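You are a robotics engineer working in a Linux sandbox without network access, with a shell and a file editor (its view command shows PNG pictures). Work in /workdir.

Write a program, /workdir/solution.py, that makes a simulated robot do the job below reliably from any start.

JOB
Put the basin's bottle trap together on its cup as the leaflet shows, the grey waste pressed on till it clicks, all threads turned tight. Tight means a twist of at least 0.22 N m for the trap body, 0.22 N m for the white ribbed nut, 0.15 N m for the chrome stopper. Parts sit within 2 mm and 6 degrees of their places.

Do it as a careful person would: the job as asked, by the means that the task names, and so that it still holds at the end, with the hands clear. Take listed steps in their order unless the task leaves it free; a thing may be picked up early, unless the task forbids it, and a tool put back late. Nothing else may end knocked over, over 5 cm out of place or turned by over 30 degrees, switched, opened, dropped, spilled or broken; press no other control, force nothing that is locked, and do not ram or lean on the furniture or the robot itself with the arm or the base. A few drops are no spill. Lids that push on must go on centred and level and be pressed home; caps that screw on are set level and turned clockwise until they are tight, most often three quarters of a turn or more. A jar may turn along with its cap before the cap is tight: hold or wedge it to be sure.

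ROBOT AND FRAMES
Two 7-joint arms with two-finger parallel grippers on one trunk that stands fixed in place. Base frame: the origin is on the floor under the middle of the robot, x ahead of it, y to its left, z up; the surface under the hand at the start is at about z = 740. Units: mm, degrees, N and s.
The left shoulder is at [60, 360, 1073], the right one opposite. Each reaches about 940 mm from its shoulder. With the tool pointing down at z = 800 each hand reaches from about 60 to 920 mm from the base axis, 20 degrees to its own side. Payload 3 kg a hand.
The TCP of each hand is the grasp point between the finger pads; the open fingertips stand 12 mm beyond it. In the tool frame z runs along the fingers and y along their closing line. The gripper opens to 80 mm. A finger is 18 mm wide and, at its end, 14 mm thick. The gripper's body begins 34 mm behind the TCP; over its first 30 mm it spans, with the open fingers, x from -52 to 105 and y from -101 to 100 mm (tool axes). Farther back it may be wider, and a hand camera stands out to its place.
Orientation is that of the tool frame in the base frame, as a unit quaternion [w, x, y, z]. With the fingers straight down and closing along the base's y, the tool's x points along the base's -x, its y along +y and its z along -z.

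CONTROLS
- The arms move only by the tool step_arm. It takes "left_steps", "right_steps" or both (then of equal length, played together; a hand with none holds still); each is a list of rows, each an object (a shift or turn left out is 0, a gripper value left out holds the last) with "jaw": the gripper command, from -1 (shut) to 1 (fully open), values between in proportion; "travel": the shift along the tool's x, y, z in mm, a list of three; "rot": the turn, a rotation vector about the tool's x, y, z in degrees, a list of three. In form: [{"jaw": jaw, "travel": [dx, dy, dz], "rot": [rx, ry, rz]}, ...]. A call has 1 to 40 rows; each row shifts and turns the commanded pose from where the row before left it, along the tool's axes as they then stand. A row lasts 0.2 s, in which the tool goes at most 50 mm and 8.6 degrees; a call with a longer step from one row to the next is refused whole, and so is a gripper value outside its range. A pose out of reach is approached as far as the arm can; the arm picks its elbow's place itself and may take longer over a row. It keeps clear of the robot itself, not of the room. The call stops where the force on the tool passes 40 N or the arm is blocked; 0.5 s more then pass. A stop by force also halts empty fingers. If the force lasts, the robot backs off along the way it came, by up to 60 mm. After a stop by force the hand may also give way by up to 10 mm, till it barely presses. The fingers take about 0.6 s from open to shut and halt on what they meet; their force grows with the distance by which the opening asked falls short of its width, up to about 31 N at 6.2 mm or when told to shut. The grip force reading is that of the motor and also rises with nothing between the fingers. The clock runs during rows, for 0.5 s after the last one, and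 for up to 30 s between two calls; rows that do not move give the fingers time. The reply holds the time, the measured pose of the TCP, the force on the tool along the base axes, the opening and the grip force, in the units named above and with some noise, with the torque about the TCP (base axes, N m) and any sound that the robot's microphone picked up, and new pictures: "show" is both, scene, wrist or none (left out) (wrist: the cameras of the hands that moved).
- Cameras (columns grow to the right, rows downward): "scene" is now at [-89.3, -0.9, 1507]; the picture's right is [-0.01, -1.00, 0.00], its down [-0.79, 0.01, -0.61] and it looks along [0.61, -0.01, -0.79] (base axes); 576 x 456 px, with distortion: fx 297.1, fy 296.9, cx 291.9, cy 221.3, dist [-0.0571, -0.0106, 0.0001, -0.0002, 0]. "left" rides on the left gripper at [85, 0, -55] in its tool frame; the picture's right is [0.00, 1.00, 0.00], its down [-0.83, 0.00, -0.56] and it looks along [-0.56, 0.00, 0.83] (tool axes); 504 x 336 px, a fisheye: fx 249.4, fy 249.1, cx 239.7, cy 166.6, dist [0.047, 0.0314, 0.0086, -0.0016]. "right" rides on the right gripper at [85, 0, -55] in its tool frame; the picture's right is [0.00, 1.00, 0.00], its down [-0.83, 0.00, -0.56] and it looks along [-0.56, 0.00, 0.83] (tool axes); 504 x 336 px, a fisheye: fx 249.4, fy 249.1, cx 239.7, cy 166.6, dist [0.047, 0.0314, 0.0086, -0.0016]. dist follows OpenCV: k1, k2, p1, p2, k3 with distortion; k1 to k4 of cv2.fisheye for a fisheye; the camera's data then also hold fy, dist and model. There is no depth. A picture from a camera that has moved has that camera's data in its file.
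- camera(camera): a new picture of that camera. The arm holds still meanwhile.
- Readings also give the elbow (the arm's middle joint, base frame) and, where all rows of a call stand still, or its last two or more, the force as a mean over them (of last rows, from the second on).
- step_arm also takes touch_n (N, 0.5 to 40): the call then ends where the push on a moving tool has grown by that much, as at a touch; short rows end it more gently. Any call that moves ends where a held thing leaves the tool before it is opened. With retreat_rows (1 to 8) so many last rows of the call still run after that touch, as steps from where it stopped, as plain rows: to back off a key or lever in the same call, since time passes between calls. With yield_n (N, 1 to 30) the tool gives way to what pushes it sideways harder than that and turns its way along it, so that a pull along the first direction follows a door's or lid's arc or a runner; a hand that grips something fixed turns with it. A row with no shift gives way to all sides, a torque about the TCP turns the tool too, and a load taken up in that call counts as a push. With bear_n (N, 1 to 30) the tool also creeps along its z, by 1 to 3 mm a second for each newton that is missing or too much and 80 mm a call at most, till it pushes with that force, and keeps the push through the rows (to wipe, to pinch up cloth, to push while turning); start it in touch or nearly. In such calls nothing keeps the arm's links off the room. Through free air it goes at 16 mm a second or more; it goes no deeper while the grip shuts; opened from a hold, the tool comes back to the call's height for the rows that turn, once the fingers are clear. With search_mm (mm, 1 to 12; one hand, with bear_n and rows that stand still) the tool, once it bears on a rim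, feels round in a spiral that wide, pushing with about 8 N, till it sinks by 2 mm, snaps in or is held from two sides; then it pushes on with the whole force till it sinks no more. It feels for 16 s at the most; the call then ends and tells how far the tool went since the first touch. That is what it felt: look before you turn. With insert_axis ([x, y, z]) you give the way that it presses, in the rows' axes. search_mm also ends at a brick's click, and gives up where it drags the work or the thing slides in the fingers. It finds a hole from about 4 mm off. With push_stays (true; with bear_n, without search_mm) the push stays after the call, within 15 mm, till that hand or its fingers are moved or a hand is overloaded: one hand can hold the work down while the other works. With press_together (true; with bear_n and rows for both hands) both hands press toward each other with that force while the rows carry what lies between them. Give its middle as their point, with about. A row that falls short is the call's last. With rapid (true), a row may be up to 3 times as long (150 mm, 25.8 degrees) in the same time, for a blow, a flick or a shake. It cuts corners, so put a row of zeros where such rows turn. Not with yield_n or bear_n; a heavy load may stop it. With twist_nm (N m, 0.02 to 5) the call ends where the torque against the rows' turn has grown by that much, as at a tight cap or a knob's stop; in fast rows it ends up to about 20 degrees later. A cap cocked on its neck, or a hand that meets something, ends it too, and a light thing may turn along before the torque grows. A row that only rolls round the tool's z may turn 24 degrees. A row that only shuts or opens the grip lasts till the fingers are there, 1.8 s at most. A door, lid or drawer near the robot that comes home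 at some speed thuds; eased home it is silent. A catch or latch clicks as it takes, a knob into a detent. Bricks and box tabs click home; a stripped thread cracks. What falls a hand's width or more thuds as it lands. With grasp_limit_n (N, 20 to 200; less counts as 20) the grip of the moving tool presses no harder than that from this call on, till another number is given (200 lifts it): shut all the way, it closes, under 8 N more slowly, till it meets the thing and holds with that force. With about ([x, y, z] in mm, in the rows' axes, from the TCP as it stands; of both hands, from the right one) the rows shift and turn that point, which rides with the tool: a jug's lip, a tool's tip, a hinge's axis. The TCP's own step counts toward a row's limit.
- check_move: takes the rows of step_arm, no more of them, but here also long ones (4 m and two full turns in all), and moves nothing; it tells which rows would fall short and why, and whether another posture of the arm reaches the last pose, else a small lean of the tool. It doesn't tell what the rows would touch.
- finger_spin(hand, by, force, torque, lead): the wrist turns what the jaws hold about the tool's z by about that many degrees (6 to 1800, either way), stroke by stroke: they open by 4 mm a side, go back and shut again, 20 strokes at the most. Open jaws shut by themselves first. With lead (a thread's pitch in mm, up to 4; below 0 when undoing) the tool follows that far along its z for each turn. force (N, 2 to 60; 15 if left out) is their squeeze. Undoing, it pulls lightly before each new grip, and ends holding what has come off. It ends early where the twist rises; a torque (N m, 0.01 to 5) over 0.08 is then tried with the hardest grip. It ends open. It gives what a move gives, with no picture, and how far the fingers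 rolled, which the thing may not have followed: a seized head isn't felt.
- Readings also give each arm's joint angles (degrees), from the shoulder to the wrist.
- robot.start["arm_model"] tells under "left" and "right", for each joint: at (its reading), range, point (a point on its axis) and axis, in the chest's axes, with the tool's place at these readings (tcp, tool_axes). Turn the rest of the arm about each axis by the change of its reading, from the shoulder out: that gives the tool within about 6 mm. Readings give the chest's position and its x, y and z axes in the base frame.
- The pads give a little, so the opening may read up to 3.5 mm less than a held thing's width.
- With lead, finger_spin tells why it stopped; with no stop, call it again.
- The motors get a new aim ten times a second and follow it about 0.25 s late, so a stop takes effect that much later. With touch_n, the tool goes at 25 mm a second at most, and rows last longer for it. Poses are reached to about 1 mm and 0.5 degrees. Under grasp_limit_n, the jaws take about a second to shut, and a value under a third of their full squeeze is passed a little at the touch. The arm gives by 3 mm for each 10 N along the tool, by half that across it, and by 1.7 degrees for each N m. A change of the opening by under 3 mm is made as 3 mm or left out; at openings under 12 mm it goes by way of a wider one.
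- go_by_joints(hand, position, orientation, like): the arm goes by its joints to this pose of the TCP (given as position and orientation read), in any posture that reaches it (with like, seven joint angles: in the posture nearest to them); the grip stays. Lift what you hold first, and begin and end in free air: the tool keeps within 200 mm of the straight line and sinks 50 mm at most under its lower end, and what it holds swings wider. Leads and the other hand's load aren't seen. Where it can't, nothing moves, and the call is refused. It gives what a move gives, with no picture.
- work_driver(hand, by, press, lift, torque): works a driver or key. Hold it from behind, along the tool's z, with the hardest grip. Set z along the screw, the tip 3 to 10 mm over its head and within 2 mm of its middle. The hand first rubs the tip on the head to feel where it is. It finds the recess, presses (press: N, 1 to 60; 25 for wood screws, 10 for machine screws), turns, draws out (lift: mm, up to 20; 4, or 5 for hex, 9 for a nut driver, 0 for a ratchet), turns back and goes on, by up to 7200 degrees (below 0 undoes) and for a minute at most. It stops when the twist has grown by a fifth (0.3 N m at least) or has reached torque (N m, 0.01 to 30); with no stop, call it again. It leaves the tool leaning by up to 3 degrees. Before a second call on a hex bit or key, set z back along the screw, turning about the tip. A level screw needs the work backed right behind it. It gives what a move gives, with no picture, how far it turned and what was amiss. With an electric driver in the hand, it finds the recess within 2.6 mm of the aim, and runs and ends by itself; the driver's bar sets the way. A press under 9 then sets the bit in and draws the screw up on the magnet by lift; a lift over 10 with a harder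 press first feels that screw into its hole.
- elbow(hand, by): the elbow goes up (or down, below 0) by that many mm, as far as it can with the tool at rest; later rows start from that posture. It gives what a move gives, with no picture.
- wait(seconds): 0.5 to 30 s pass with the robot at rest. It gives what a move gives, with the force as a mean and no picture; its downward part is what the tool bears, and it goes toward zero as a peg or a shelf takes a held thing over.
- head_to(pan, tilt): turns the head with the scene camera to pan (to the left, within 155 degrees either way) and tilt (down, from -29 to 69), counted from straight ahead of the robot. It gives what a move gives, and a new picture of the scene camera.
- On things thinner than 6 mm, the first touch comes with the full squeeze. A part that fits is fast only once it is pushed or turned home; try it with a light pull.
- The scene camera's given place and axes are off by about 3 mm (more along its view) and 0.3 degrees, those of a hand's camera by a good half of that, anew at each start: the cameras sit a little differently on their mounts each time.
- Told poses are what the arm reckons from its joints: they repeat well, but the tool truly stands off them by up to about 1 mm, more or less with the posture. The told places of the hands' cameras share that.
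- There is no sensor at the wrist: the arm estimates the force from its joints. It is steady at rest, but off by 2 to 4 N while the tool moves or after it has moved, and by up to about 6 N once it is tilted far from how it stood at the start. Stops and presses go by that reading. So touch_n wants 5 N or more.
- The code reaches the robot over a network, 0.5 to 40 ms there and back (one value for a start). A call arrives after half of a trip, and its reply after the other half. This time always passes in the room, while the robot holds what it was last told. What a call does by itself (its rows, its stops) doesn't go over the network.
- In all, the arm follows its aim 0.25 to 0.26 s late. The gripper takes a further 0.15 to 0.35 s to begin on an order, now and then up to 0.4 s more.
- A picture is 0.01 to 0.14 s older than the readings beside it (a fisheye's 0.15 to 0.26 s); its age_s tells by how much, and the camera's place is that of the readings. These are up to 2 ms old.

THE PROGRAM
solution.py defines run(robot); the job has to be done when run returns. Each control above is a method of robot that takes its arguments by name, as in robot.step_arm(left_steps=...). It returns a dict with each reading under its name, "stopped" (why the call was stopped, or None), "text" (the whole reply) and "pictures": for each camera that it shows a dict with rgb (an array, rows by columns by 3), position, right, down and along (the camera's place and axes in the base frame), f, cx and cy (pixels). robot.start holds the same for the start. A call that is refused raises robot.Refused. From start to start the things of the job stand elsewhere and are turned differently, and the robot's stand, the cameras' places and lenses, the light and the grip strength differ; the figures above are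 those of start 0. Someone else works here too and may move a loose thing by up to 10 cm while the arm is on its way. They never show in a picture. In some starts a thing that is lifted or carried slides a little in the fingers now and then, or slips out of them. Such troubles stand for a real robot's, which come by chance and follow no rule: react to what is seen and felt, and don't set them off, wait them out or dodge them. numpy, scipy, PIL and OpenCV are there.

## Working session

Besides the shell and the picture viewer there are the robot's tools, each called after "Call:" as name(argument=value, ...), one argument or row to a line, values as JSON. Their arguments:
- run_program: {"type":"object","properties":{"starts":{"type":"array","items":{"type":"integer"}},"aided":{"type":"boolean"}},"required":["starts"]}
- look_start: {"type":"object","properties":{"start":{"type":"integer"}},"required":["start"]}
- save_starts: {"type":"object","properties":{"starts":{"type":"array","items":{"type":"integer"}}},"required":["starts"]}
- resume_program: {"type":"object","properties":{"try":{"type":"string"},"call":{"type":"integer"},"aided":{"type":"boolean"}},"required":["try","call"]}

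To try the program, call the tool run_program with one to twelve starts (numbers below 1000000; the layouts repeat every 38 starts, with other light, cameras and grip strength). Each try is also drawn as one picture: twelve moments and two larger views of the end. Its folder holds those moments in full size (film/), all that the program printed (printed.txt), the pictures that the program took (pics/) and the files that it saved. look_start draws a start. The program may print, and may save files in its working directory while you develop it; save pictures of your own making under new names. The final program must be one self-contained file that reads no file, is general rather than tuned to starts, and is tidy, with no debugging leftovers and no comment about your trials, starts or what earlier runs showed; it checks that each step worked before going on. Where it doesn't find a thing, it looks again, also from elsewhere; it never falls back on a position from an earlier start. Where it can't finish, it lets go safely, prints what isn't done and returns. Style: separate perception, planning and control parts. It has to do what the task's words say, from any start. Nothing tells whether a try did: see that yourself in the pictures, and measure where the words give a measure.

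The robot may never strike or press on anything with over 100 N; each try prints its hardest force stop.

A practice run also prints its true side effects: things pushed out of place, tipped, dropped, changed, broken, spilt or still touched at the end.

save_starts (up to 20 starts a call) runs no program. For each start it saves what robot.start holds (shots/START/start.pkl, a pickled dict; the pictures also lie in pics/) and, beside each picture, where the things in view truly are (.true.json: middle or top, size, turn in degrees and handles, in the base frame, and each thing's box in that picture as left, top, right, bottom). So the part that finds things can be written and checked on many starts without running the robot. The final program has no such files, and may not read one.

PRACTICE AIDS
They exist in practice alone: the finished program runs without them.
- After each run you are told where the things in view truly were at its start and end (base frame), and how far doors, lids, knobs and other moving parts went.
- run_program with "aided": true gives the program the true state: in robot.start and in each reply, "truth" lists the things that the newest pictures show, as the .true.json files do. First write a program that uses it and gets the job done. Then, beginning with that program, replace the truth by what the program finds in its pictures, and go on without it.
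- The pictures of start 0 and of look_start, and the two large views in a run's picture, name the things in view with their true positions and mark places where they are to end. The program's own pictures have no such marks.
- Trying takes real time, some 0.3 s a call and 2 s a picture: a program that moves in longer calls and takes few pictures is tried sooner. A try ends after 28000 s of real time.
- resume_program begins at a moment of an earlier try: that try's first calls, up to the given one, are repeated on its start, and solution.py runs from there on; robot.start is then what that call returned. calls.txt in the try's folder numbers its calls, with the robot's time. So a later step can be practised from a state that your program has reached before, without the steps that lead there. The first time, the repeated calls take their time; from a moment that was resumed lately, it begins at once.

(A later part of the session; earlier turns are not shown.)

```bash
cd /workdir && cat src/b_perception.py src/b_tracking.py
```

```text
# ======================================================================
# Perception
# ======================================================================

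CAMERA_MOUNT = shift(85, 0, -55) @ turn(Y, -34.25) @ turn(Z, 90)


class View:
    """A picture, and the camera that took it."""

    def __init__(self, picture, tool=None, mount=None, gap=None):
        self.rgb = picture['rgb']
        self.size = np.array(self.rgb.shape[1::-1])
        self.focal = np.array([picture['f'], picture['fy']])
        self.centre = np.array([picture['cx'], picture['cy']]) - 0.5
        self.lens = np.array(picture['dist'])
        self.fisheye = picture['model'] == 'fisheye'
        self.camera = shift(*picture['position'])
        self.camera[:3, :3] = Rotation.from_matrix(
            np.array([picture['right'], picture['down'], picture['along']]).T).as_matrix()
        self.fingers = np.zeros((0, 4))
        if tool is not None:
            self.tool = moved(self.camera @ inverse(shift(*-mount[:3, 3]) @ mount), tool[:3, 3] - self.camera[:3, 3])
            self.camera = self.tool @ mount
            self.fingers = finger_balls(gap)
        self.eye = self.camera[:3, 3]
        self.smooth = cv2.GaussianBlur(self.rgb.astype(np.float32), (0, 0), 0.7)
        self.tone = np.log(self.smooth + 4)

    def project(self, points):
        local = (points - self.camera[:3, 3]) @ self.camera[:3, :3]
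        aside = np.hypot(local[..., 0], local[..., 1]) + 1e-9
        angle = np.arctan2(aside, local[..., 2])
        if self.fisheye:
            radius = angle * np.polyval([*self.lens[3::-1], 1], np.minimum(angle, 1.3) ** 2)
        else:
            slope = np.tan(np.minimum(angle, 1.0))
            radius = slope * np.polyval([*self.lens[1::-1], 1], slope ** 2)
        return local[..., :2] * (radius / aside)[..., None] * self.focal + self.centre

    def shows(self, pixels):
        return ((pixels > 1) & (pixels < self.size - 2)).all(-1)

    def fingers_hide(self, points):
        if not len(self.fingers):
            return np.zeros(len(points), bool)
        sight, middles = points - self.eye, carry(self.tool, self.fingers[:, :3]) - self.eye
        length = norm(sight)[:, None]
        along = sight @ middles.T / length
        nearest = np.minimum(along, length)
        return ((middles ** 2).sum(1) - nearest * (2 * along - nearest) < (self.fingers[:, 3] + 2.2) ** 2).any(1)


def sample(image, pixels):
    """The image's values at fractional pixel places (an array of at least two axes, then u and v)."""
    flat = pixels.reshape(-1, pixels.shape[-2], 2).astype(np.float32)
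    values = cv2.remap(image, flat, None, cv2.INTER_LINEAR, borderMode=cv2.BORDER_REPLICATE)
    return values.reshape(pixels.shape[:-1] + image.shape[2:])


def plan_grid(frame, half, cell):
    """Points of a level grid round the frame's origin; rows run along its x."""
    rows, columns = (np.arange(-reach, reach + cell / 2, cell) for reach in half)
    local = np.stack(np.broadcast_arrays(rows[:, None], columns, 0.0), -1)
    return carry(frame, local)


def surfaces(views, points):
    """The share of the views in which each point looks like wood, dark board or paper."""
    votes = np.zeros((4,) + points.shape[:-1], np.float32)
    for view in views:
        pixels = view.project(points)
        tone = sample(view.tone, pixels)
        shown = view.shows(pixels)
        warmth = tone[..., 0] - tone[..., 2]
        wood = shown & (warmth > 0.45)
        if wood.any():
            wood = shown & (warmth > np.median(warmth[wood]) - 0.25)
            pale = tone.mean(-1) > np.median(tone[wood].mean(-1)) + 0.3
            votes += [wood, shown & ~wood & ~pale, shown & ~wood & pale, shown]
    return votes[:3] / np.maximum(votes[3], 1)


def best_placing(views, frame, half, cell, turns, pattern):
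    """Where near the frame a pattern fits the surfaces best.

    The pattern holds a weight for wood, board and paper in each of its cells.
    """
    best = (-np.inf, None)
    for degrees in turns:
        turned = frame @ turn(Z, degrees)
        points = plan_grid(turned, np.add(half, (np.array(pattern.shape[1:]) - 1) / 2 * cell), cell)
        score = sum(cv2.matchTemplate(seen, weights, cv2.TM_CCORR)
                    for seen, weights in zip(surfaces(views, points), pattern.astype(np.float32)))
        place = np.array(np.unravel_index(score.argmax(), score.shape)) * cell - half
        best = max(best, (score.max(), turned @ shift(*place)), key=lambda found: found[0])
    return best[1]


def find_board(views, guess=None):
    """The pose of the parts board's top: anywhere ahead, or else close to a guess."""
    cell = 5.0 if guess is None else 2.0
    past = (abs(plan_grid(np.eye(4), BOARD_HALF + 30, cell)[..., :2]) - BOARD_HALF).max(-1)
    inside = np.clip(-past / cell, -1, 1) * np.where(past > -30, 1, 0.2)
    pattern = np.stack([-inside, np.maximum(inside, -0.3), 0 * inside])
    if guess is None:
        return best_placing(views, shift(620, 0, BOARD_Z), (250, 400), cell, np.arange(-30, 31, 1.5), pattern)
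    return best_placing(views, guess, (16, 16), cell, np.arange(-2, 2.1, 0.25), pattern)


def find_leaflet(views, board):
    """The pose of the leaflet's stand, from the edge on which its sheet meets the table."""
    back, side, _ = np.moveaxis(plan_grid(np.eye(4), (40, LEAFLET_HALF + 40), 5.0), -1, 0)
    sheet = np.where((back > 0) & (abs(side) < LEAFLET_HALF + 2), 1.0, -1.0)
    pattern = np.stack([-sheet, np.maximum(sheet, 0) / 2, sheet])
    behind = board @ shift(BOARD_HALF[0] + 140, 0, TABLE_Z - BOARD_Z)
    return best_placing(views, behind, (150, 250), 5.0, np.arange(-40, 41, 2), pattern)


def find_wall(views, board):
    """How far to the right of the board's middle the table ends; a wall may stand there."""
    points = plan_grid(board @ shift(z=TABLE_Z - BOARD_Z), (BOARD_HALF[0] + 100, 900), 5.0)
    wood = cv2.morphologyEx(surfaces(views, points)[0], cv2.MORPH_OPEN, np.ones((3, 9)))
    ends = [900 - 5.0 * np.argmax(row > 0.5) for row in wood if (row[:100] > 0.5).any()]
    return float(np.median(ends)) - 20 if ends else BOARD_HALF[1] + 150


class Pads:
    """The outline of the open fingers' dark pads, in the tool frame."""

    SIDES = np.array([[(8.65, 43.3, 9.25), (8.65, 47, 9.3)], [(9.05, 49.2, 6.2), (9.25, 49.2, -3.6)],
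                      [(5.9, 47.55, -6.75), (-3.8, 47.85, -6.45)], [(-7.2, 47.3, -6.7), (-7.2, 42.6, -6.6)]])
    middle = np.zeros(3)

    def outline(self, _):
        starts, ends = np.vstack([self.SIDES, self.SIDES[:, ::-1] * [1, -1, 1]]).swapaxes(0, 1)
        return np.linspace(starts, ends, 8, axis=1).reshape(-1, 3), np.repeat((ends - starts) / 4, 8, 0)


class Trace:
    """The edges of a shape as they should lie in a view."""

    def __init__(self, shape, pose, view, blockers=()):
        points, ways = shape.outline((view.eye - pose[:3, 3]) @ pose[:3, :3])
        points, ways = carry(pose, points), ways @ pose[:3, :3].T
        pixels = view.project(points)
        along = (view.project(points + ways / 20) - pixels) * 20
        self.whole_length = norm(along).sum()
        keep = view.shows(pixels) & ~view.fingers_hide(points)
        for thing in blockers:
            keep &= ~thing.hides(points, view.eye, skin=-1.0)
        self.view, self.points, self.pixels = view, points[keep], pixels[keep]
        self.lengths = norm(along[keep])
        self.normals = along[keep] @ [[0, 1], [-1, 0]] / (self.lengths[:, None] + 1e-9)

    def edges_across(self, reach):
        """Offsets along the normals (px), and how clear an edge each point has at each of them."""
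        offsets = np.arange(-reach - 1, reach + 1.1, 0.5)
        across = self.pixels[:, None] + offsets[:, None] * self.normals[:, None]
        aside = self.normals[:, None] @ [[0, 1], [-1, 0]]
        profile = sum(sample(self.view.smooth, across + step * aside) for step in (-1, 0, 1)) / 3
        slope = norm(profile[:, 2:] - profile[:, :-2])
        before, here, after = slope[:, :-2], slope[:, 1:-1], slope[:, 2:]
        contrast = here / (profile[:, 2:-2].mean(-1) + 25)
        return (offsets[2:-2] + (before - after) / np.minimum(before - 2 * here + after, -1e-6) / 4,
                np.where((here >= before) & (here > after), clearness(contrast), 0))

    def nearest_edges(self, reach):
        """For each point: how far along its normal the likeliest edge lies (px), and how clear it is."""
        offsets, clear = self.edges_across(reach)
        best = np.arange(len(clear)), (clear * np.exp(-np.linspace(-1, 1, clear.shape[1]) ** 2)).argmax(1)
        return offsets[best] * (clear[best] > 0), clear[best]

    def slopes(self, middle, axes):
        """How far each point goes along its normal (px) for a mm along and a degree about each axis."""
        motions = np.concatenate([np.broadcast_to(axes.T[:, None], (3,) + self.points.shape),
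                                  np.radians(np.cross(axes.T[:, None], self.points - middle))])
        return ((self.view.project(self.points + motions / 10) - self.pixels) * self.normals).sum(-1) * 10


def clearness(contrast):
    """0 to 1: how surely a change of colour (per px, as a share of the brightness) is an edge."""
    return contrast ** 2 / (contrast ** 2 + 0.07 ** 2)


def traces(shape, pose, views, blockers):
    return [trace for trace in (Trace(shape, pose, view, blockers) for view in views) if len(trace.points) > 5]


def nudged(shape, pose, step, axes):
    return moved(spun(pose, axes @ step[3:], 1, Thing(shape, pose).middle), axes @ step[:3])


def leap(shape, pose, views, slack, blockers=(), axes=np.eye(3), reach=10):
    """Of many poses within the slack, about the one whose outline lies on the most edges."""
    shown = traces(shape, pose, views, blockers)
    if not shown:
        return pose
    slopes = np.hstack([trace.slopes(Thing(shape, pose).middle, axes) for trace in shown]).astype(np.float32)
    clear = np.vstack([trace.edges_across(reach)[1] * trace.lengths[:, None] for trace in shown]).astype(np.float32)
    chance = np.random.default_rng(0)
    leaders = np.zeros((1, 6))
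    for spread, blur in ((0.8, 3.0), (0.35, 2.3), (0.15, 1.8)):
        tries = np.vstack([leaders, chance.choice(leaders, 800) + chance.normal(0, spread, (800, 6)) * slack])
        columns = (tries.astype(np.float32) @ slopes + reach) * 2
        rows = np.broadcast_to(np.arange(len(clear), dtype=np.float32), columns.shape)
        score = cv2.remap(cv2.GaussianBlur(clear, (0, 1), blur), columns, rows, cv2.INTER_LINEAR).sum(1)
        score *= 1 - 0.03 * ((tries / np.maximum(slack, 1e-3)) ** 2).sum(1)
        leaders = tries[np.argsort(-score)[:12]]
    return nudged(shape, pose, leaders[0], axes)


def refine(shape, pose, views, slack, blockers=(), axes=np.eye(3), reaches=(2.5, 2, 1.5, 1.5)):
    """Fits the pose to the nearest edges in the views.

    `slack` tells how far the first pose may be off: mm along and degrees about each of the `axes`.
    """
    change = np.zeros(6)
    stiffness = np.diag(1 / np.maximum(slack, 1e-3) ** 2)
    for reach in reaches:
        matrix, vector = stiffness.copy(), -stiffness @ change
        for trace in traces(shape, pose, views, blockers):
            offsets, clear = trace.nearest_edges(reach)
            slopes = trace.slopes(Thing(shape, pose).middle, axes)
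            weights = clear * trace.lengths / 8 / (1 + (2 * offsets / reach) ** 2)
            matrix += slopes * weights @ slopes.T
            vector += slopes * weights @ offsets
        step = np.linalg.solve(matrix, vector)
        change += step
        pose = nudged(shape, pose, step, axes)
    return pose


def fit(shape, pose, views, slack, blockers=(), axes=np.eye(3)):
    """The pose near the given one at which the shape matches the views best."""
    return refine(shape, leap(shape, pose, views, np.array(slack), blockers, axes), views, slack, blockers, axes)


def find_mount(picture):
    """Where a hand's camera truly sits on the tool, from how it sees the open fingers."""
    view = View(picture)
    view.camera = CAMERA_MOUNT
    trace = Trace(Pads(), np.eye(4), view)
    grid = np.stack(np.meshgrid(*[np.arange(-7, 7.1, 0.5)] * 2, np.arange(-4, 4.1, 2)), -1).reshape(-1, 3)
    offsets = grid @ CAMERA_MOUNT[:3, :3].T
    pixels = view.project(trace.points + offsets[:, None])
    darker = sample(view.tone, pixels - 1.5 * trace.normals) - sample(view.tone, pixels + 1.5 * trace.normals)
    rough = shift(*offsets[np.clip(darker.mean(-1), -0.5, 0.5).sum(1).argmax()])
    return inverse(refine(Pads(), rough, [view], (9, 9, 9, 0, 0, 0), reaches=(2, 2, 1.5, 1.5))) @ CAMERA_MOUNT


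def find_load(view, name, load):
    """The part between the fingers, with its pose in the tool frame; `load` is how it was last known.

    One view tells turns and depth only roughly, so small changes in them are not believed.
    """
    def fitted(slack):
        return inverse(view.tool) @ fit(load.shape, view.tool @ load.pose, [view], slack, axes=view.tool[:3, :3])

    by_wall, spin = bool(PARTS[name].aside), 4 * (name == 'body')
    loose = fitted((4, 0.3, 4, 2 if by_wall else 0.5, 6, spin))
    if axis_angle(loose, load.pose) > 3 or abs(loose - load.pose)[2, 3] > 1.6:
        return Thing(load.shape, loose)
    return Thing(load.shape, fitted((2, 0.3 * by_wall, 0, 0, 0, spin)))


def find_top(views, trap, blockers=(), slack=4):
    """(fitness, pose) of the standing trap, from how its round top shows in the views."""
    crown = trap.shape.crown()
    pose = fit(crown, trap.pose, views, (slack, slack, 0, 0, 0, 0), blockers)
    return fitness(crown, pose, views, blockers), pose


def find_trap(views, shapes, guess, radius):
    """(fitness, pose) of the standing trap in any of these shapes, within the radius and turned any way."""
    offsets = plan_grid(np.eye(4), (radius, radius), 14).reshape(-1, 3)
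    offsets, found = offsets[norm(offsets) < radius + 7], []
    for trunk in (shape.crown(shape.height) for shape in shapes):
        poses = [leap(trunk, moved(guess, offset), views, np.array([6, 6, 0, 0, 0, 0])) for offset in offsets]
        pose = fit(trunk, max(poses, key=lambda pose: fitness(trunk, pose, views)), views, (3, 3, 0, 0, 0, 0))
        found.append((fitness(trunk, pose, views), pose))
    score, pose = max(found, key=lambda entry: entry[0])
    poses = [pose @ turn(Z, heading) for heading in steps(120)]
    return score, max(poses, key=lambda pose: fitness(shapes[-1], pose, views))


@dataclass
class Window:
    """Among blockers, it hides everything but what lies behind the thing."""
    thing: Thing

    def hides(self, points, eye, skin):
        return ~self.thing.hides(points, eye, -skin)


def find_on_trap(views, trap, name):
    """(score, pose in the trap's frame) of a part that has been put on it, anywhere on its way home."""
    part, shape = PARTS[name], SHAPES[name]
    found = [(0.0, shift(z=part.seat))]
    for height in np.arange(part.seat, part.meets + 4, 4):
        pose = fit(shape, trap.pose @ shift(z=height), views, (1, 1, 2.5, 4, 4, 0), [trap])
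        if (pose - trap.pose)[2, 3] > part.seat - 2.5:
            found.append((fitness(shape.crown(), pose, views, [trap]), inverse(trap.pose) @ pose))
    score, pose = max(found, key=lambda entry: entry[0])
    bare = fitness(trap.shape.crown(trap.shape.height), trap.pose, views, [Window(Thing(shape, trap.pose @ pose))])
    return score * (score > bare), pose


def find_ring_on_trap(views, board, trap, name):
    """The same for a ring, which may also hang askew on the trap or lie across its top."""
    part, shape = PARTS[name], SHAPES[name]
    core = circle(shape.hull[:, 0].max() - 1.4, shape.height - 1.2, 24)
    colours = [colour_maps(view, board)[colour_of(name)] ** 0.35 for view in views]     # thin things look paler

    def showing(poses):
        """The share of the ring that shows in its colour, less the share that shows in another."""
        points = carry(poses, core)
        shown = [~trap.hides(points.reshape(-1, 3), view.eye).reshape(len(poses), -1) for view in views]
        right = [sample(colour, view.project(points)) for view, colour in zip(views, colours)]
        return np.mean(shown * (2 * np.array(right) - 1), (0, 2))

    levels = np.array([trap.pose @ shift(z=height) for height in np.arange(part.seat, trap.shape.height + 5, 3)])
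    askew = np.array([turn(Z, heading) @ shift(aside + core[0, 0] * (1 - np.cos(np.radians(tilt)))) @ turn(Y, tilt)
                      for tilt in (0, 10, 20, 30, 45, 60, 75, 87) for heading in steps(12 if tilt < 50 else 24)
                      for aside in (-5, 0, 5, 12)])
    askew = np.vstack([trap.pose @ shift(z=trap.shape.height - depth) @ askew for depth in range(-2, 26, 3)])
    levels, askew = levels[showing(levels).argsort()[-2:]], askew[showing(askew).argsort()[-6:]]
    poses = np.array([fit(shape, pose, views, (0.7, 0.7, 2, 0, 0, 0), [trap]) for pose in levels]
                     + [fit(shape, pose, views, scale * np.array([2, 2, 2, 5, 5, 0]), [trap])
                        for pose in askew for scale in (1, 2)])
    scores = np.sqrt(np.maximum(showing(poses) / 0.4, 0)) * [fitness(shape, pose, views, [trap]) for pose in poses]
    gaps = trap.distance(carry(poses, circle(core[0, 0] - 1, shape.height / 2, 24)))
    borne = (gaps.min(1) < shape.height / 2 + 2.5) & (np.mean(gaps == 0, 1) < 0.1)     # neither afloat nor sunk in
    scores *= np.where(tilt_of(poses) < 0.5, 1, 0.85 * borne)
    return scores.max(), inverse(trap.pose) @ poses[scores.argmax()]


def find_between_fingers(view, name, height):
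    """(score, pose) of an upright part that sits about that high on the trap, seen between the open fingers."""
    shape, below = SHAPES[name].crown(SHAPES[name].height), built(name, False)
    whole = below.topped(shape, height)
    top = whole.crown(whole.height - height + 60)
    trap = Thing(below, fit(top, shift(*view.tool[:2, 3], BOARD_Z), [view], (3, 3, 0, 0, 0, 0)))
    pose = fit(shape, trap.pose @ shift(z=height), [view], (1, 0.5, 1.5, 0, 0, 0), [trap])
    return (fitness(top, trap.pose, [view]) + fitness(shape, pose, [view], [trap])) / 2, pose


def find_ring_slant(view, load, trap):
    """How a ring that is held by its wall has been tipped by the trap: the lean of its axis, along the tool's axes."""
    pose = fit(load.shape, view.tool @ load.pose, [view], (0.5, 0.5, 2, 5, 5, 0), [trap], view.tool[:3, :3])
    pose = inverse(view.tool) @ pose
    print('   slant', (pose - load.pose)[:3, 3].round(1), np.degrees(pose - load.pose)[:2, 2].round(1))
    return np.degrees(pose - load.pose)[:3, 2]
```

```bash
cd /workdir && cat src/b_search.py
```

```text
SEEN, CLEAR = 0.2, 0.35   # the least scores at which a loose part is believed, and the trap or a part on it
SURE = 0.5                # the score under which a loose part is studied further
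DIRECTIONS = 8
LOOSE = np.array([3, 3, 4, 8, 8, 8])     # how far a rough pose may be off
EDGE_TILT = 20            # of a low part that stands half on the board
PROPPED_TILT = 70         # of a long part that lies with one end on something
# Brightness, warmth and greenness beside the board's (as logarithms): the lowest and highest usual values.
COLOURS = {'pale': ((0.45, 0.08, 0), (2, 0.2, 0.04)), 'grey': ((-0.2, 0.03, 0), (0.5, 0.08, 0.02)),
           'red': ((-0.6, 0.75, -0.6), (0.2, 1.5, -0.28)), 'blue': ((-0.9, -1.3, -0.08), (0.2, -0.6, 0.05)),
           'black': ((-2, 0, -0.03), (-0.65, 0.15, 0.03))}
PART_COLOURS = {'waste': 'grey', 'seal': 'red', 'washer': 'blue', 'gasket': 'black'}
MIRRORS = ('pipe', 'stopper')     # much of their chrome shows the colour of what they stand on


def edge_maps(image):
    """For each direction: how clear an edge that runs that way is at each pixel."""
    across, down = (cv2.Sobel(image, -1, *order, scale=1 / 8) for order in ((1, 0), (0, 1)))
    add = np.ones((1, 3), np.float32)
    first, second = cv2.transform(down * down - across * across, add), cv2.transform(-2 * across * down, add)
    size = np.hypot(first, second) + 1e-6
    clear = clearness(np.sqrt(size) / (cv2.transform(image, add / 3) + 25))
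    maps = [clear * np.maximum((first * np.cos(angle) + second * np.sin(angle)) / size, 0) ** 2
            for angle in np.radians(steps(DIRECTIONS)).astype(np.float32)]
    return np.array([edges - cv2.blur(edges, (11, 11)) for edges in maps])


def direction_of(ways):
    """The edge map that goes with each way (to the right and down in the picture)."""
    return np.round(np.arctan2(ways[:, 1], ways[:, 0]) / np.pi * DIRECTIONS).astype(int) % DIRECTIONS


def balanced(ways):
    """Weights for stretches of edge, such that long straight runs count for less."""
    lengths, directions = norm(ways), direction_of(ways)
    return lengths / np.sqrt(np.bincount(directions, lengths)[directions] + 1e-6)


def colour_maps(view, board):
    """How like each of the parts' colours each pixel is."""
    pixels = view.project(plan_grid(board, BOARD_HALF - 10, 12))
    shown = view.shows(pixels) & (pixels[..., 1] < 0.7 * view.size[1])
    if shown.sum() < 12:
        return np.full((len(COLOURS),) + view.tone.shape[:2], 0.5, np.float32)
    mix = np.array([[1 / 3, 1 / 3, 1 / 3], [1, 0, -1], [-0.5, 1, -0.5]], np.float32)
    colour = cv2.transform(view.tone - np.median(sample(view.tone, pixels)[shown], 0), mix)
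    return np.array([np.exp(-(((colour - np.clip(colour, *usual)) / [0.35, 0.12, 0.12]) ** 2).sum(-1))
                     for usual in COLOURS.values()], np.float32)


def colour_of(name):
    return list(COLOURS).index(PART_COLOURS.get(name, 'pale'))


def view_worth(view, points, pixels):
    """How well a view shows each point: from above, from near, and clear of the fingers."""
    sight = view.eye - points
    clear = view.shows(pixels) & (pixels[..., 1] < 0.7 * view.size[1])
    return (clear * 250 ** 2 * sight[..., 2] ** 4 / (sight ** 2).sum(-1) ** 3).astype(np.float32)


def grounded(name, ways):
    """Poses of a part by (heading, tilt, roll), with its middle over the origin and its lowest point at 0."""
    shape = SHAPES[name]
    poses = [turn(Z, heading) @ turn(Y, tilt) @ turn(Z, roll) @ shift(*-shape.middle) for heading, tilt, roll in ways]
    return [moved(pose, -carry(pose, shape.hull)[:, 2].min() * Z) for pose in poses]


def usual_poses(name):
    """The ways in which a part mostly lies."""
    shape, ways = SHAPES[name], []
    for tilt in REST_TILTS[name] + (EDGE_TILT if shape.height < 60 else PROPPED_TILT,) + (90,) * PARTS[name].ring:
        lying = tilt % 180 > 0
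        headings = steps(max(int(shape.reach * 0.6), 18) if lying or name == 'body' else 1)
        ways += itertools.product(headings, [tilt], (-90, 90) if name == 'body' and lying else (0,))
    return grounded(name, ways)


def all_poses(name):
    """Poses of a part that are spread evenly over all the ways it can be turned."""
    return grounded(name, [(heading, tilt, roll) for tilt in range(0, 181, 18)
                           for heading in steps(1 + int(19 * np.sin(np.radians(tilt))))
                           for roll in steps(15 if name == 'body' else 1)])


class Survey:
    """The edges and colours that some views agree on, in a stack of plans over an area of the table."""

    CELL = np.array([2.0, 2.0, 5.0])
    BORDER = 32

    def __init__(self, views, world, frame, half):
        self.world, self.frame = world, moved(frame, (TABLE_Z - frame[2, 3]) * Z)
        grid = plan_grid(self.frame, np.add(half, self.BORDER * self.CELL[0]), self.CELL[0])
        self.spots = grid[self.BORDER:-self.BORDER, self.BORDER:-self.BORDER]
        self.colours = {view: colour_maps(view, world.board) for view in views}
        self.plans = []
        for level in np.arange(0, 125, self.CELL[2]):
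            points, cues, worths = grid + level * Z, 0, 0
            for view, maps in self.colours.items():
                pixels = view.project(points)
                worth = view_worth(view, points, pixels)
                cues += worth * np.array([*edge_maps(sample(view.smooth, pixels)), *(sample(m, pixels) for m in maps)])
                worths += worth
            self.plans.append(cues / np.maximum(worths, 0.02))

    def gather(self, points, cues, weights):
        """For each spot: the weighted mean of the cues at these offsets from it."""
        rows, columns = self.spots.shape[:2]
        total = np.zeros((rows, columns), np.float32)
        cells = np.round(points / self.CELL).astype(int) + [self.BORDER, self.BORDER, 0]
        for (row, column, level), cue, weight in zip(cells, cues, weights / weights.sum()):
            cv2.scaleAdd(self.plans[level][cue, row:row + rows, column:column + columns], weight, total, total)
        return total

    def match(self, name, pose):
        """For each spot: how well the part, seen from above in this pose, fits there."""
        shape, eye = SHAPES[name], carry(inverse(pose), 300 * Z[None])[0]
        points, ways = shape.outline(eye)
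        ways = ways @ pose[1::-1, :3].T
        skin = shape.skin[~shape.hides(shape.skin, eye)]
        edges = self.gather(carry(pose, points), direction_of(ways), balanced(ways))
        colour = self.gather(carry(pose, skin), [DIRECTIONS + colour_of(name)] * len(skin), np.ones(len(skin)))
        return edges * (0.25 + colour)

    def likely_poses(self, name, rests, free, count=16):
        """The best few placings of the part in any of the `rests`, with no more than two of a kind at one spot."""
        past, found = self.world.past_board(self.spots), []
        floors = {TABLE_Z: past > -15, BOARD_Z: past < 30}
        if name in ON_RAILS:
            floors[RAIL_Z] = past < 0
        for rest in rests:
            on_edge = abs(tilt_of(rest) - EDGE_TILT) < 1
            for floor, allowed in ({TABLE_Z: abs(past) < 25} if on_edge else floors).items():
                pose = moved(rest, (floor - TABLE_Z) * Z)
                score = self.match(name, pose) * (allowed & free)
                for _ in range(5):
                    row, column = np.unravel_index(score.argmax(), score.shape)
                    found.append((score[row, column], self.spots[row, column], pose))
                    cv2.circle(score, (column, row), 12, 0, -1)
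        kept = []
        for _, spot, pose in sorted(found, key=lambda entry: -entry[0]):
            rivals = [other for place, other in kept
                      if norm(place - spot) < 30 and abs(tilt_of(pose) - tilt_of(other)) < 1]
            if len(rivals) < 2 and all(norm(pose - other).max() > 0.7 for other in rivals):
                kept.append((spot, pose))
            if len(kept) == count:
                break
        return [moved(self.frame, spot - self.frame[:3, 3]) @ pose for spot, pose in kept]


def fitness(shape, pose, views, blockers=()):
    """0 to 1: the share of the shape's outline that lies on clear edges in the views."""
    found, seen = 0.0, 0.0
    for trace in traces(shape, pose, views, blockers):
        offsets, clear = trace.nearest_edges(2)
        share = trace.lengths.sum() / trace.whole_length
        found += share * np.average(clear * np.exp(-(offsets / 1.2) ** 2),
                                    weights=balanced(trace.normals * trace.lengths[:, None]))
        seen += share
    return found / max(seen, 0.4)


def colour_match(name, pose, views, colours, blockers=()):
    """0 to 1: how well the views show the part's colour where it should be."""
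    matches = [[0.5]]
    for view in views:
        skin = carry(pose, SHAPES[name].skin)
        for thing in (Thing(SHAPES[name], pose), *blockers):
            skin = skin[~thing.hides(skin, view.eye)]
        pixels = view.project(skin)
        if view.shows(pixels).any():
            matches.append(sample(colours[view][colour_of(name)], pixels[None, view.shows(pixels)])[0])
    return min(np.concatenate(matches).mean() / (0.35 if name in MIRRORS else 1), 1)


def settle(name, pose, views, world):
    """Fits a part that rests on the table, the board or its rails: its fitness and its pose."""
    shape = SHAPES[name]
    free = fit(shape, leap(shape, pose, views, LOOSE), views, LOOSE)
    middle, hull = Thing(shape, free).middle, carry(free, shape.hull)
    sunk = (world.floor_at(hull) - hull[:, 2]).max()
    straddles = np.ptp(world.floor_at(hull)) > 0
    belief = 0.95 if straddles and abs(sunk) < 4 else 0.7
    tilt = min(REST_TILTS[name], key=lambda rest: abs(rest - tilt_of(free)))
    side = np.cross(Z, free[:3, 2])
    resting = spun(free, side / (norm(side) + 1e-12), tilt - tilt_of(free), middle)
    lowest = carry(resting, shape.hull)[:, 2].min()
    floor = world.floor_at(middle)
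    if name in ON_RAILS and lowest > (BOARD_Z + RAIL_Z) / 2:
        floor = RAIL_Z
    resting = fit(shape, moved(resting, (floor - lowest) * Z), views, (3, 3, 0, 0, 0, 6))
    return max((belief * fitness(shape, free, views), free), (fitness(shape, resting, views), resting),
               key=lambda fit: fit[0])


def sightings(name, poses, views, world, colours):
    """(score, Thing) for each of the rough poses, once fitted to the views that show it best."""
    found = []
    for pose in poses:
        middle = Thing(SHAPES[name], pose).middle
        worth = {view: view_worth(view, middle, view.project(middle)) for view in views}
        best = [view for view in sorted(views, key=worth.get)[-3:] if worth[view] > 0.02]
        if best:
            score, pose = settle(name, pose, best, world)
            found.append((score * (0.4 + 0.6 * colour_match(name, pose, best, colours)), Thing(SHAPES[name], pose)))
    return found


def overlap(first, second):
    """Whether two things take up the same ground."""
    plans = [cv2.convexHull(carry(thing.pose, thing.shape.hull)[:, :2].astype(np.float32))
             for thing in (first, second)]
    return cv2.intersectConvexConvex(*plans)[0] > 0.3 * min(map(cv2.contourArea, plans))


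def find_parts(views, world, names, frame, half, ruled_out=(), poses_of=usual_poses):
    """{name: (score, Thing)}: the set of sightings in an area, but for some places, that explains the views best."""
    survey = Survey(views, world, frame, half)
    free = world.things_distance(survey.spots + 15 * Z, but=names) > 8
    for place in ruled_out:
        free &= norm((survey.spots - place)[..., :2]) > 25
    others = [thing for name, thing in world.things.items() if name not in names]
    sets = [(0.0, {})]
    for name in names:
        poses = survey.likely_poses(name, poses_of(name), free)
        options = [(score, thing) for score, thing in sightings(name, poses, views, world, survey.colours)
                   if not any(overlap(thing, other) for other in others)]
        sets += [(total + score * thing.shape.reach, {**found, name: (score, thing)})
                 for total, found in sets for score, thing in options
                 if not any(norm(thing.middle - other.middle) < 90 and overlap(thing, other)
                            for _, other in found.values())]
        sets = sorted(sets, key=lambda entry: -entry[0])[:60]
    return sets[0][1]


def study_part(views, world, name, near, half=36):
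    """(score, Thing) for one part in close views, whichever way it lies."""
    shape, options = SHAPES[name], [(0.0, None)]
    colours = {view: colour_maps(view, world.board) for view in views}
    for poses_of in (usual_poses, all_poses) if views else ():
        if found := find_parts(views, world, [name], placed(world.board, near), (half, half), (), poses_of).get(name):
            poses = [moved(rest, found[1].middle - Thing(shape, rest).middle) for rest in usual_poses(name)]
            poses += [moved(found[1].pose, offset) for offset in circle(10, 0, 8)]
            poses = [leap(shape, pose, views, LOOSE) for pose in poses]
            poses.sort(key=lambda pose: -fitness(shape, pose, views))
            options += [found] + sightings(name, poses[:6], views, world, colours)
        if any(score > SURE for score, _ in options):
            break
    return max(options, key=lambda option: option[0])
```

```bash
cd /workdir && cat src/c_planning.py
```

```text
# ======================================================================
# Planning
# ======================================================================

NEAREST = 220             # how far ahead of the trunk's axis a travelling hand stays


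@dataclass
class Plan:
    cost: float
    tool: np.ndarray          # the pose that the tool is to take
    joints: np.ndarray        # the posture in which the arm arrives there, or at a stand-off before it


class Kinematics:
    """Forward and inverse kinematics of one arm, for many postures at once."""

    def __init__(self, model, chest):
        self.zero = np.array(model['at'])
        self.low, self.high = np.array(model['range']).T
        self.low[3] = max(self.low[3], 35)    # keeps the elbow short of full stretch
        self.points = carry(chest, np.array(model['point']))
        axes = np.array(model['axis']) @ chest[:3, :3].T
        self.axes = axes / norm(axes)[:, None]
        self.cross = np.array([np.cross(np.eye(3), axis) for axis in self.axes])
        tool = shift(*model['tcp'])
        tool[:3, :3] = Rotation.from_matrix(np.array(model['tool_axes']).T).as_matrix()
        self.tool = chest @ tool

    def forward(self, joints):
        """Tool poses, and a point on and the direction of each joint's axis."""
        angles = np.radians(joints - self.zero)[:, :, None, None]
        turns = np.eye(3) + np.sin(angles) * self.cross + (1 - np.cos(angles)) * (self.cross @ self.cross)
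        link = np.tile(np.eye(4), (len(joints), 1, 1))
        points, axes = np.empty((2, len(joints), 7, 3))
        for j in range(7):
            points[:, j] = link[:, :3, :3] @ self.points[j] + link[:, :3, 3]
            axes[:, j] = link[:, :3, :3] @ self.axes[j]
            link[:, :3, :3] = link[:, :3, :3] @ turns[:, j]
            link[:, :3, 3] = points[:, j] - link[:, :3, :3] @ self.points[j]
        return link @ self.tool, points, axes

    def solve(self, targets, joints, rounds=40):
        """Postures near `joints` for the target poses, and which of them get there."""
        joints = np.array(np.broadcast_to(joints, (len(targets), 7)), float)
        middle, half = (self.low + self.high) / 2, (self.high - self.low) / 2
        for left in range(rounds, -1, -1):
            tools, points, axes = self.forward(joints)
            twist = Rotation.from_matrix(targets[:, :3, :3] @ tools[:, :3, :3].transpose(0, 2, 1))
            error = np.c_[(targets[:, :3, 3] - tools[:, :3, 3]) / 300, twist.as_rotvec()][..., None]
            if not left:
                break
            columns = np.concatenate([np.cross(axes, tools[:, None, :3, 3] - points) / 300, axes], 2)
            jacobian = columns.transpose(0, 2, 1)
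            ease = -np.radians(joints) * [0, 0, 0.25, 0, 0.05, 0, 0] - 0.5 * ((joints - middle) / half) ** 7
            ease = ease[..., None] * (left > 8)
            step = (ease + columns @ np.linalg.solve(jacobian @ columns + 2e-3 * np.eye(6),
                                                     error - jacobian @ ease))[..., 0]
            step *= np.minimum(1, 0.4 / (abs(step).max(1, keepdims=True) + 1e-9))
            joints = np.clip(joints + np.degrees(step), self.low + 5, self.high - 5)
        return joints, norm(error[..., 0]) < 2e-3

    def strain(self, joints):
        """How awkward postures are: near limits, stretched out or with the elbow swung aside."""
        room = np.minimum(joints - self.low, self.high - joints)
        return ((np.maximum(25 - room, 0) ** 2).sum(-1) / 200 + (joints[..., 2] / 60) ** 2
                + (np.maximum(65 - joints[..., 3], 0) / 15) ** 2
                + (np.maximum(20 - joints[..., 5], 0) / 10) ** 2)

    def reserve(self, joints):
        """How far the last joint lets the tool roll on in the sense that tightens a thread."""
        last = joints[..., 6]
        return self.high[6] - last if self.axes[6] @ self.tool[:3, 2] > 0 else last - self.low[6]

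    def postures(self, targets):
        """The easiest posture for each target pose and its strain (infinite out of reach)."""
        seeds = np.array([[0, 15, 0, 110, 0, 55, roll] for roll in (-160, -45, 70)], float)
        joints, reached = self.solve(np.repeat(targets, len(seeds), 0), np.tile(seeds, (len(targets), 1)))
        strain = np.where(reached, self.strain(joints), np.inf).reshape(len(targets), -1)
        best = np.arange(len(targets)) * len(seeds) + strain.argmin(1)
        return joints[best], strain.min(1)

    def arm_balls(self, joints):
        """Middles and radii of balls that cover the forearm and the wrist."""
        _, points, axes = self.forward(joints)
        elbow, wrist = points[:, 3], points[:, 5]
        middles = [wrist + share * (elbow - wrist) for share in (0, 0.25, 0.5, 0.75, 1)]
        middles += [wrist + 65 * side * axes[:, 5] for side in (-1, 1)]
        return np.stack(middles, 1), np.array([65, 70, 70, 70, 75, 55, 55], float)


def room_of(distance, poses, balls):
    """The least free space round the balls at each pose, by a distance function."""
    return (distance(carry(poses, balls[:, :3])) - balls[:, 3]).min(-1)


def arm_room(world, kinematics, joints):
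    middles, radii = kinematics.arm_balls(joints)
    return (world.distance(middles) - radii).min(-1)


def plan_look(world, hand, target, distance, elevations=(75, 60), headings=steps(12), unlike=()):
    """A Plan for a free view of the target, or None.

    `unlike` are views that the new one should lie well to the side of.
    """
    cameras = np.array([shift(*target) @ turn(Z, heading) @ turn(Y, 90 + elevation) @ turn(Z, 90)
                        @ shift(z=-distance) for elevation in elevations for heading in headings])
    tools = cameras @ turn(X, -6) @ inverse(hand.mount)
    sight = target + (cameras[:, None, :3, 3] - target) * np.linspace(75 / distance, 1, 8)[:, None]
    cost = np.maximum(35 - world.things_distance(sight).min(1), 0) / 5
    for view in unlike:
        cost += np.interp(norm(cameras[:, :3, 3] - view.eye) / distance, (0, 0.3, 0.75), (40, 5.5, 0))
    cost[room_of(world.distance, tools, hand.balls()) < 25] = np.inf
    joints, strain = hand.kinematics.postures(tools)
    cost += strain + norm(joints - hand.joints) / 150
    cost[arm_room(world, hand.kinematics, joints) < 25] = np.inf
    best = cost.argmin()
    return Plan(cost[best], tools[best], joints[best]) if np.isfinite(cost[best]) else None


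def plan_rest(world, hand):
    """Tool pose and posture for an idle hand: up, back, and as far aside as the wall allows."""
    spots = np.array([[380, aside if hand.side == 'left' else -aside, 1150.0] for aside in range(520, 200, -20)])
    goal = shift(*spots[np.argmax(world.wall_distance(spots) > 150)]) @ TOOL_DOWN
    return goal, hand.kinematics.postures(goal[None])[0][0]


def ways_out(world, hand, pose, joints):
    """(length, pose, posture) for the ends of the free, straight ways up or back from a pose."""
    kinematics, balls = hand.kinematics, hand.balls()
    ways, back = [(40, 0), (80, 0), (130, 0), (190, 0), (260, 0), (150, 100)], -X
    if tilt_of(pose) < 115:
        ways, back = ways + [(0, 70), (20, 140), (80, 140)], -pose[:3, 2]
    offsets = np.array(ways) @ [Z, back]
    postures = kinematics.solve(moved(pose, offsets), joints)[0]
    ends, least = kinematics.forward(postures)[0], min(room_of(world.distance, pose, balls) - 6, 6)
    return [(0, pose, joints)] + [
        (norm(offset), end, posture) for offset, end, posture in zip(offsets, ends, postures)
        if norm((end - pose)[:3, 3] - offset) < 80
        and room_of(world.distance, kinematics.forward(np.linspace(joints, posture, 8))[0], balls).min() > least]


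def room_wanted(world, hand, goal, path):
    """The free space that a hand should have at each pose of a way: less near ends that are tight themselves."""
    ends = np.array([hand.pose, goal])
    from_ends = norm(path[..., None, :3, 3] - ends[:, :3, 3])
    return np.minimum((room_of(world.distance, ends, hand.balls()) - 4 + from_ends / 6).min(-1), 25)


def ease_of(world, hand, goal, goal_joints, postures):
    """How much room an arm has along a part of its way to a goal, as a share of what it should have."""
    path = hand.kinematics.forward(postures)[0]
    if path[:, 0, 3].min() < min(NEAREST, hand.pose[0, 3] - 20, goal[0, 3] - 20):
        return 0.0
    wanted = np.maximum(room_wanted(world, hand, goal, path), 8)
    first, last, *between = arm_room(world, hand.kinematics, np.vstack([hand.joints, goal_joints, postures]))
    return min((room_of(world.distance, path, hand.balls()) / wanted).min(),
               1 + (min(between) - min(first, last, 15)) / 15)


def plan_route(world, hand, goal, goal_joints):
    """How an empty hand gets to a pose: (pose to swing from, pose and posture to swing to), or None.

    The bits before and after the swing are straight lines. A swing is fast, so it must not come
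    down to a height at which something might stand unseen.
    """
    kinematics, balls = hand.kinematics, hand.balls()
    pairs = itertools.product(ways_out(world, hand, hand.pose, hand.joints), ways_out(world, hand, goal, goal_joints))
    tight = []
    for (_, start, start_joints), (_, end, end_joints) in sorted(pairs, key=lambda pair: pair[0][0] + pair[1][0]):
        swing = np.linspace(start_joints, end_joints, 40)
        path = kinematics.forward(swing)[0]
        lowest = room_of(altitude, path, balls)
        sunk = np.maximum.accumulate(lowest) - lowest
        if ((sunk < 25) | (room_of(world.headroom, path, balls) > 10)).all():
            ease = ease_of(world, hand, goal, goal_joints, swing)
            if ease >= 1:
                return start, end, end_joints
            if ease > 0.5:
                tight.append((ease, (start, end, end_joints)))
    return max(tight, key=lambda route: route[0])[1] if tight else None


def plan_carry(world, hand, goal, goal_joints):
    """How a hand with a load gets to a pose, no higher than it must: (poses, postures) along the way, or None."""
    kinematics, balls, middle = hand.kinematics, hand.balls(), hand.load.middle[None]
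    seeds, lifts = np.linspace(hand.joints, goal_joints, 25), np.arange(0, 320, 20.0)
    line = np.linspace(carry(hand.pose, middle)[0], carry(goal, middle)[0], 25)
    line[:, 2] = line[:, 2].min()
    level = kinematics.forward(seeds)[0]
    level = moved(level, line - carry(level, middle)[:, 0])
    aside = np.sin(np.linspace(0, np.pi, 25))[:, None] * turn(Z, heading_of(line[-1] - line[0]))[:3, 1]
    ways = []
    for bend in (0, 70, -70, 140, -140):
        poses = np.array([moved(level, bend * aside + lift * Z) for lift in lifts])
        free = room_of(world.distance, poses, balls) > room_wanted(world, hand, goal, poses)
        free = free[:-2] & free[1:-1] & free[2:]
        if free.any(0).all():
            rise = (lifts[free.argmax(0)] - 25 * np.maximum(abs(np.arange(25)[:, None] - np.arange(25)) - 1, 0)).max(1)
            astray = np.maximum(world.past_board(line + bend * aside) + 40, 0)
            ways.append((np.mean(rise + 3 * astray) + abs(bend) / 4, moved(poses[0], rise[:, None] * Z)))
    for _, path in sorted(ways, key=lambda way: way[0]):
        postures, reached = kinematics.solve(path, seeds)
        smooth = reached[1:].all() and abs(np.diff(postures, axis=0)).max() < 40
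        if smooth and ease_of(world, hand, goal, goal_joints, postures) > 0.5:
            return path, postures
    return None


def plan_detour(world, hand, goal, goal_joints):
    """A roundabout way to a pose, by two of many scattered postures: (poses, postures) along it, or None."""
    kinematics, chance = hand.kinematics, np.random.default_rng(0)
    seeds = hand.joints + chance.uniform(-0.3, 1.3, (160, 1)).clip(0, 1) * (goal_joints - hand.joints)
    stops, reached = kinematics.solve(moved(kinematics.forward(seeds)[0], chance.normal(60 * Z, 110, (160, 3))), seeds)

    def leg(start, end):
        return np.linspace(start, end, 6 + int(abs((end - start) / [1, 1, 1, 1, 2, 2, 4]).max() / 2))

    def free(start, end):
        return ease_of(world, hand, goal, goal_joints, leg(start, end)) > 0.7

    firsts = [stop for stop in stops[reached] if free(hand.joints, stop)]
    lasts = [stop for stop in stops[reached] if free(stop, goal_joints)]
    ways = sorted(([hand.joints, first, last, goal_joints] for first in firsts for last in lasts),
                  key=lambda way: norm(np.diff(way, axis=0)[:, :6]).sum())
    for way in ways[:300]:
        if free(*way[1:3]):
            postures = np.vstack([leg(*ends)[1:] for ends in itertools.pairwise(way)])
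            return kinematics.forward(postures)[0], postures
    return None


def can_reach(world, hand, plan, roundabout=False):
    """Whether the hand has a free way to where it waits for a Plan."""
    planner = plan_detour if roundabout else plan_carry if hand.load else plan_route
    return planner(world, hand, hand.kinematics.forward(plan.joints[None])[0][0], plan.joints) is not None
```

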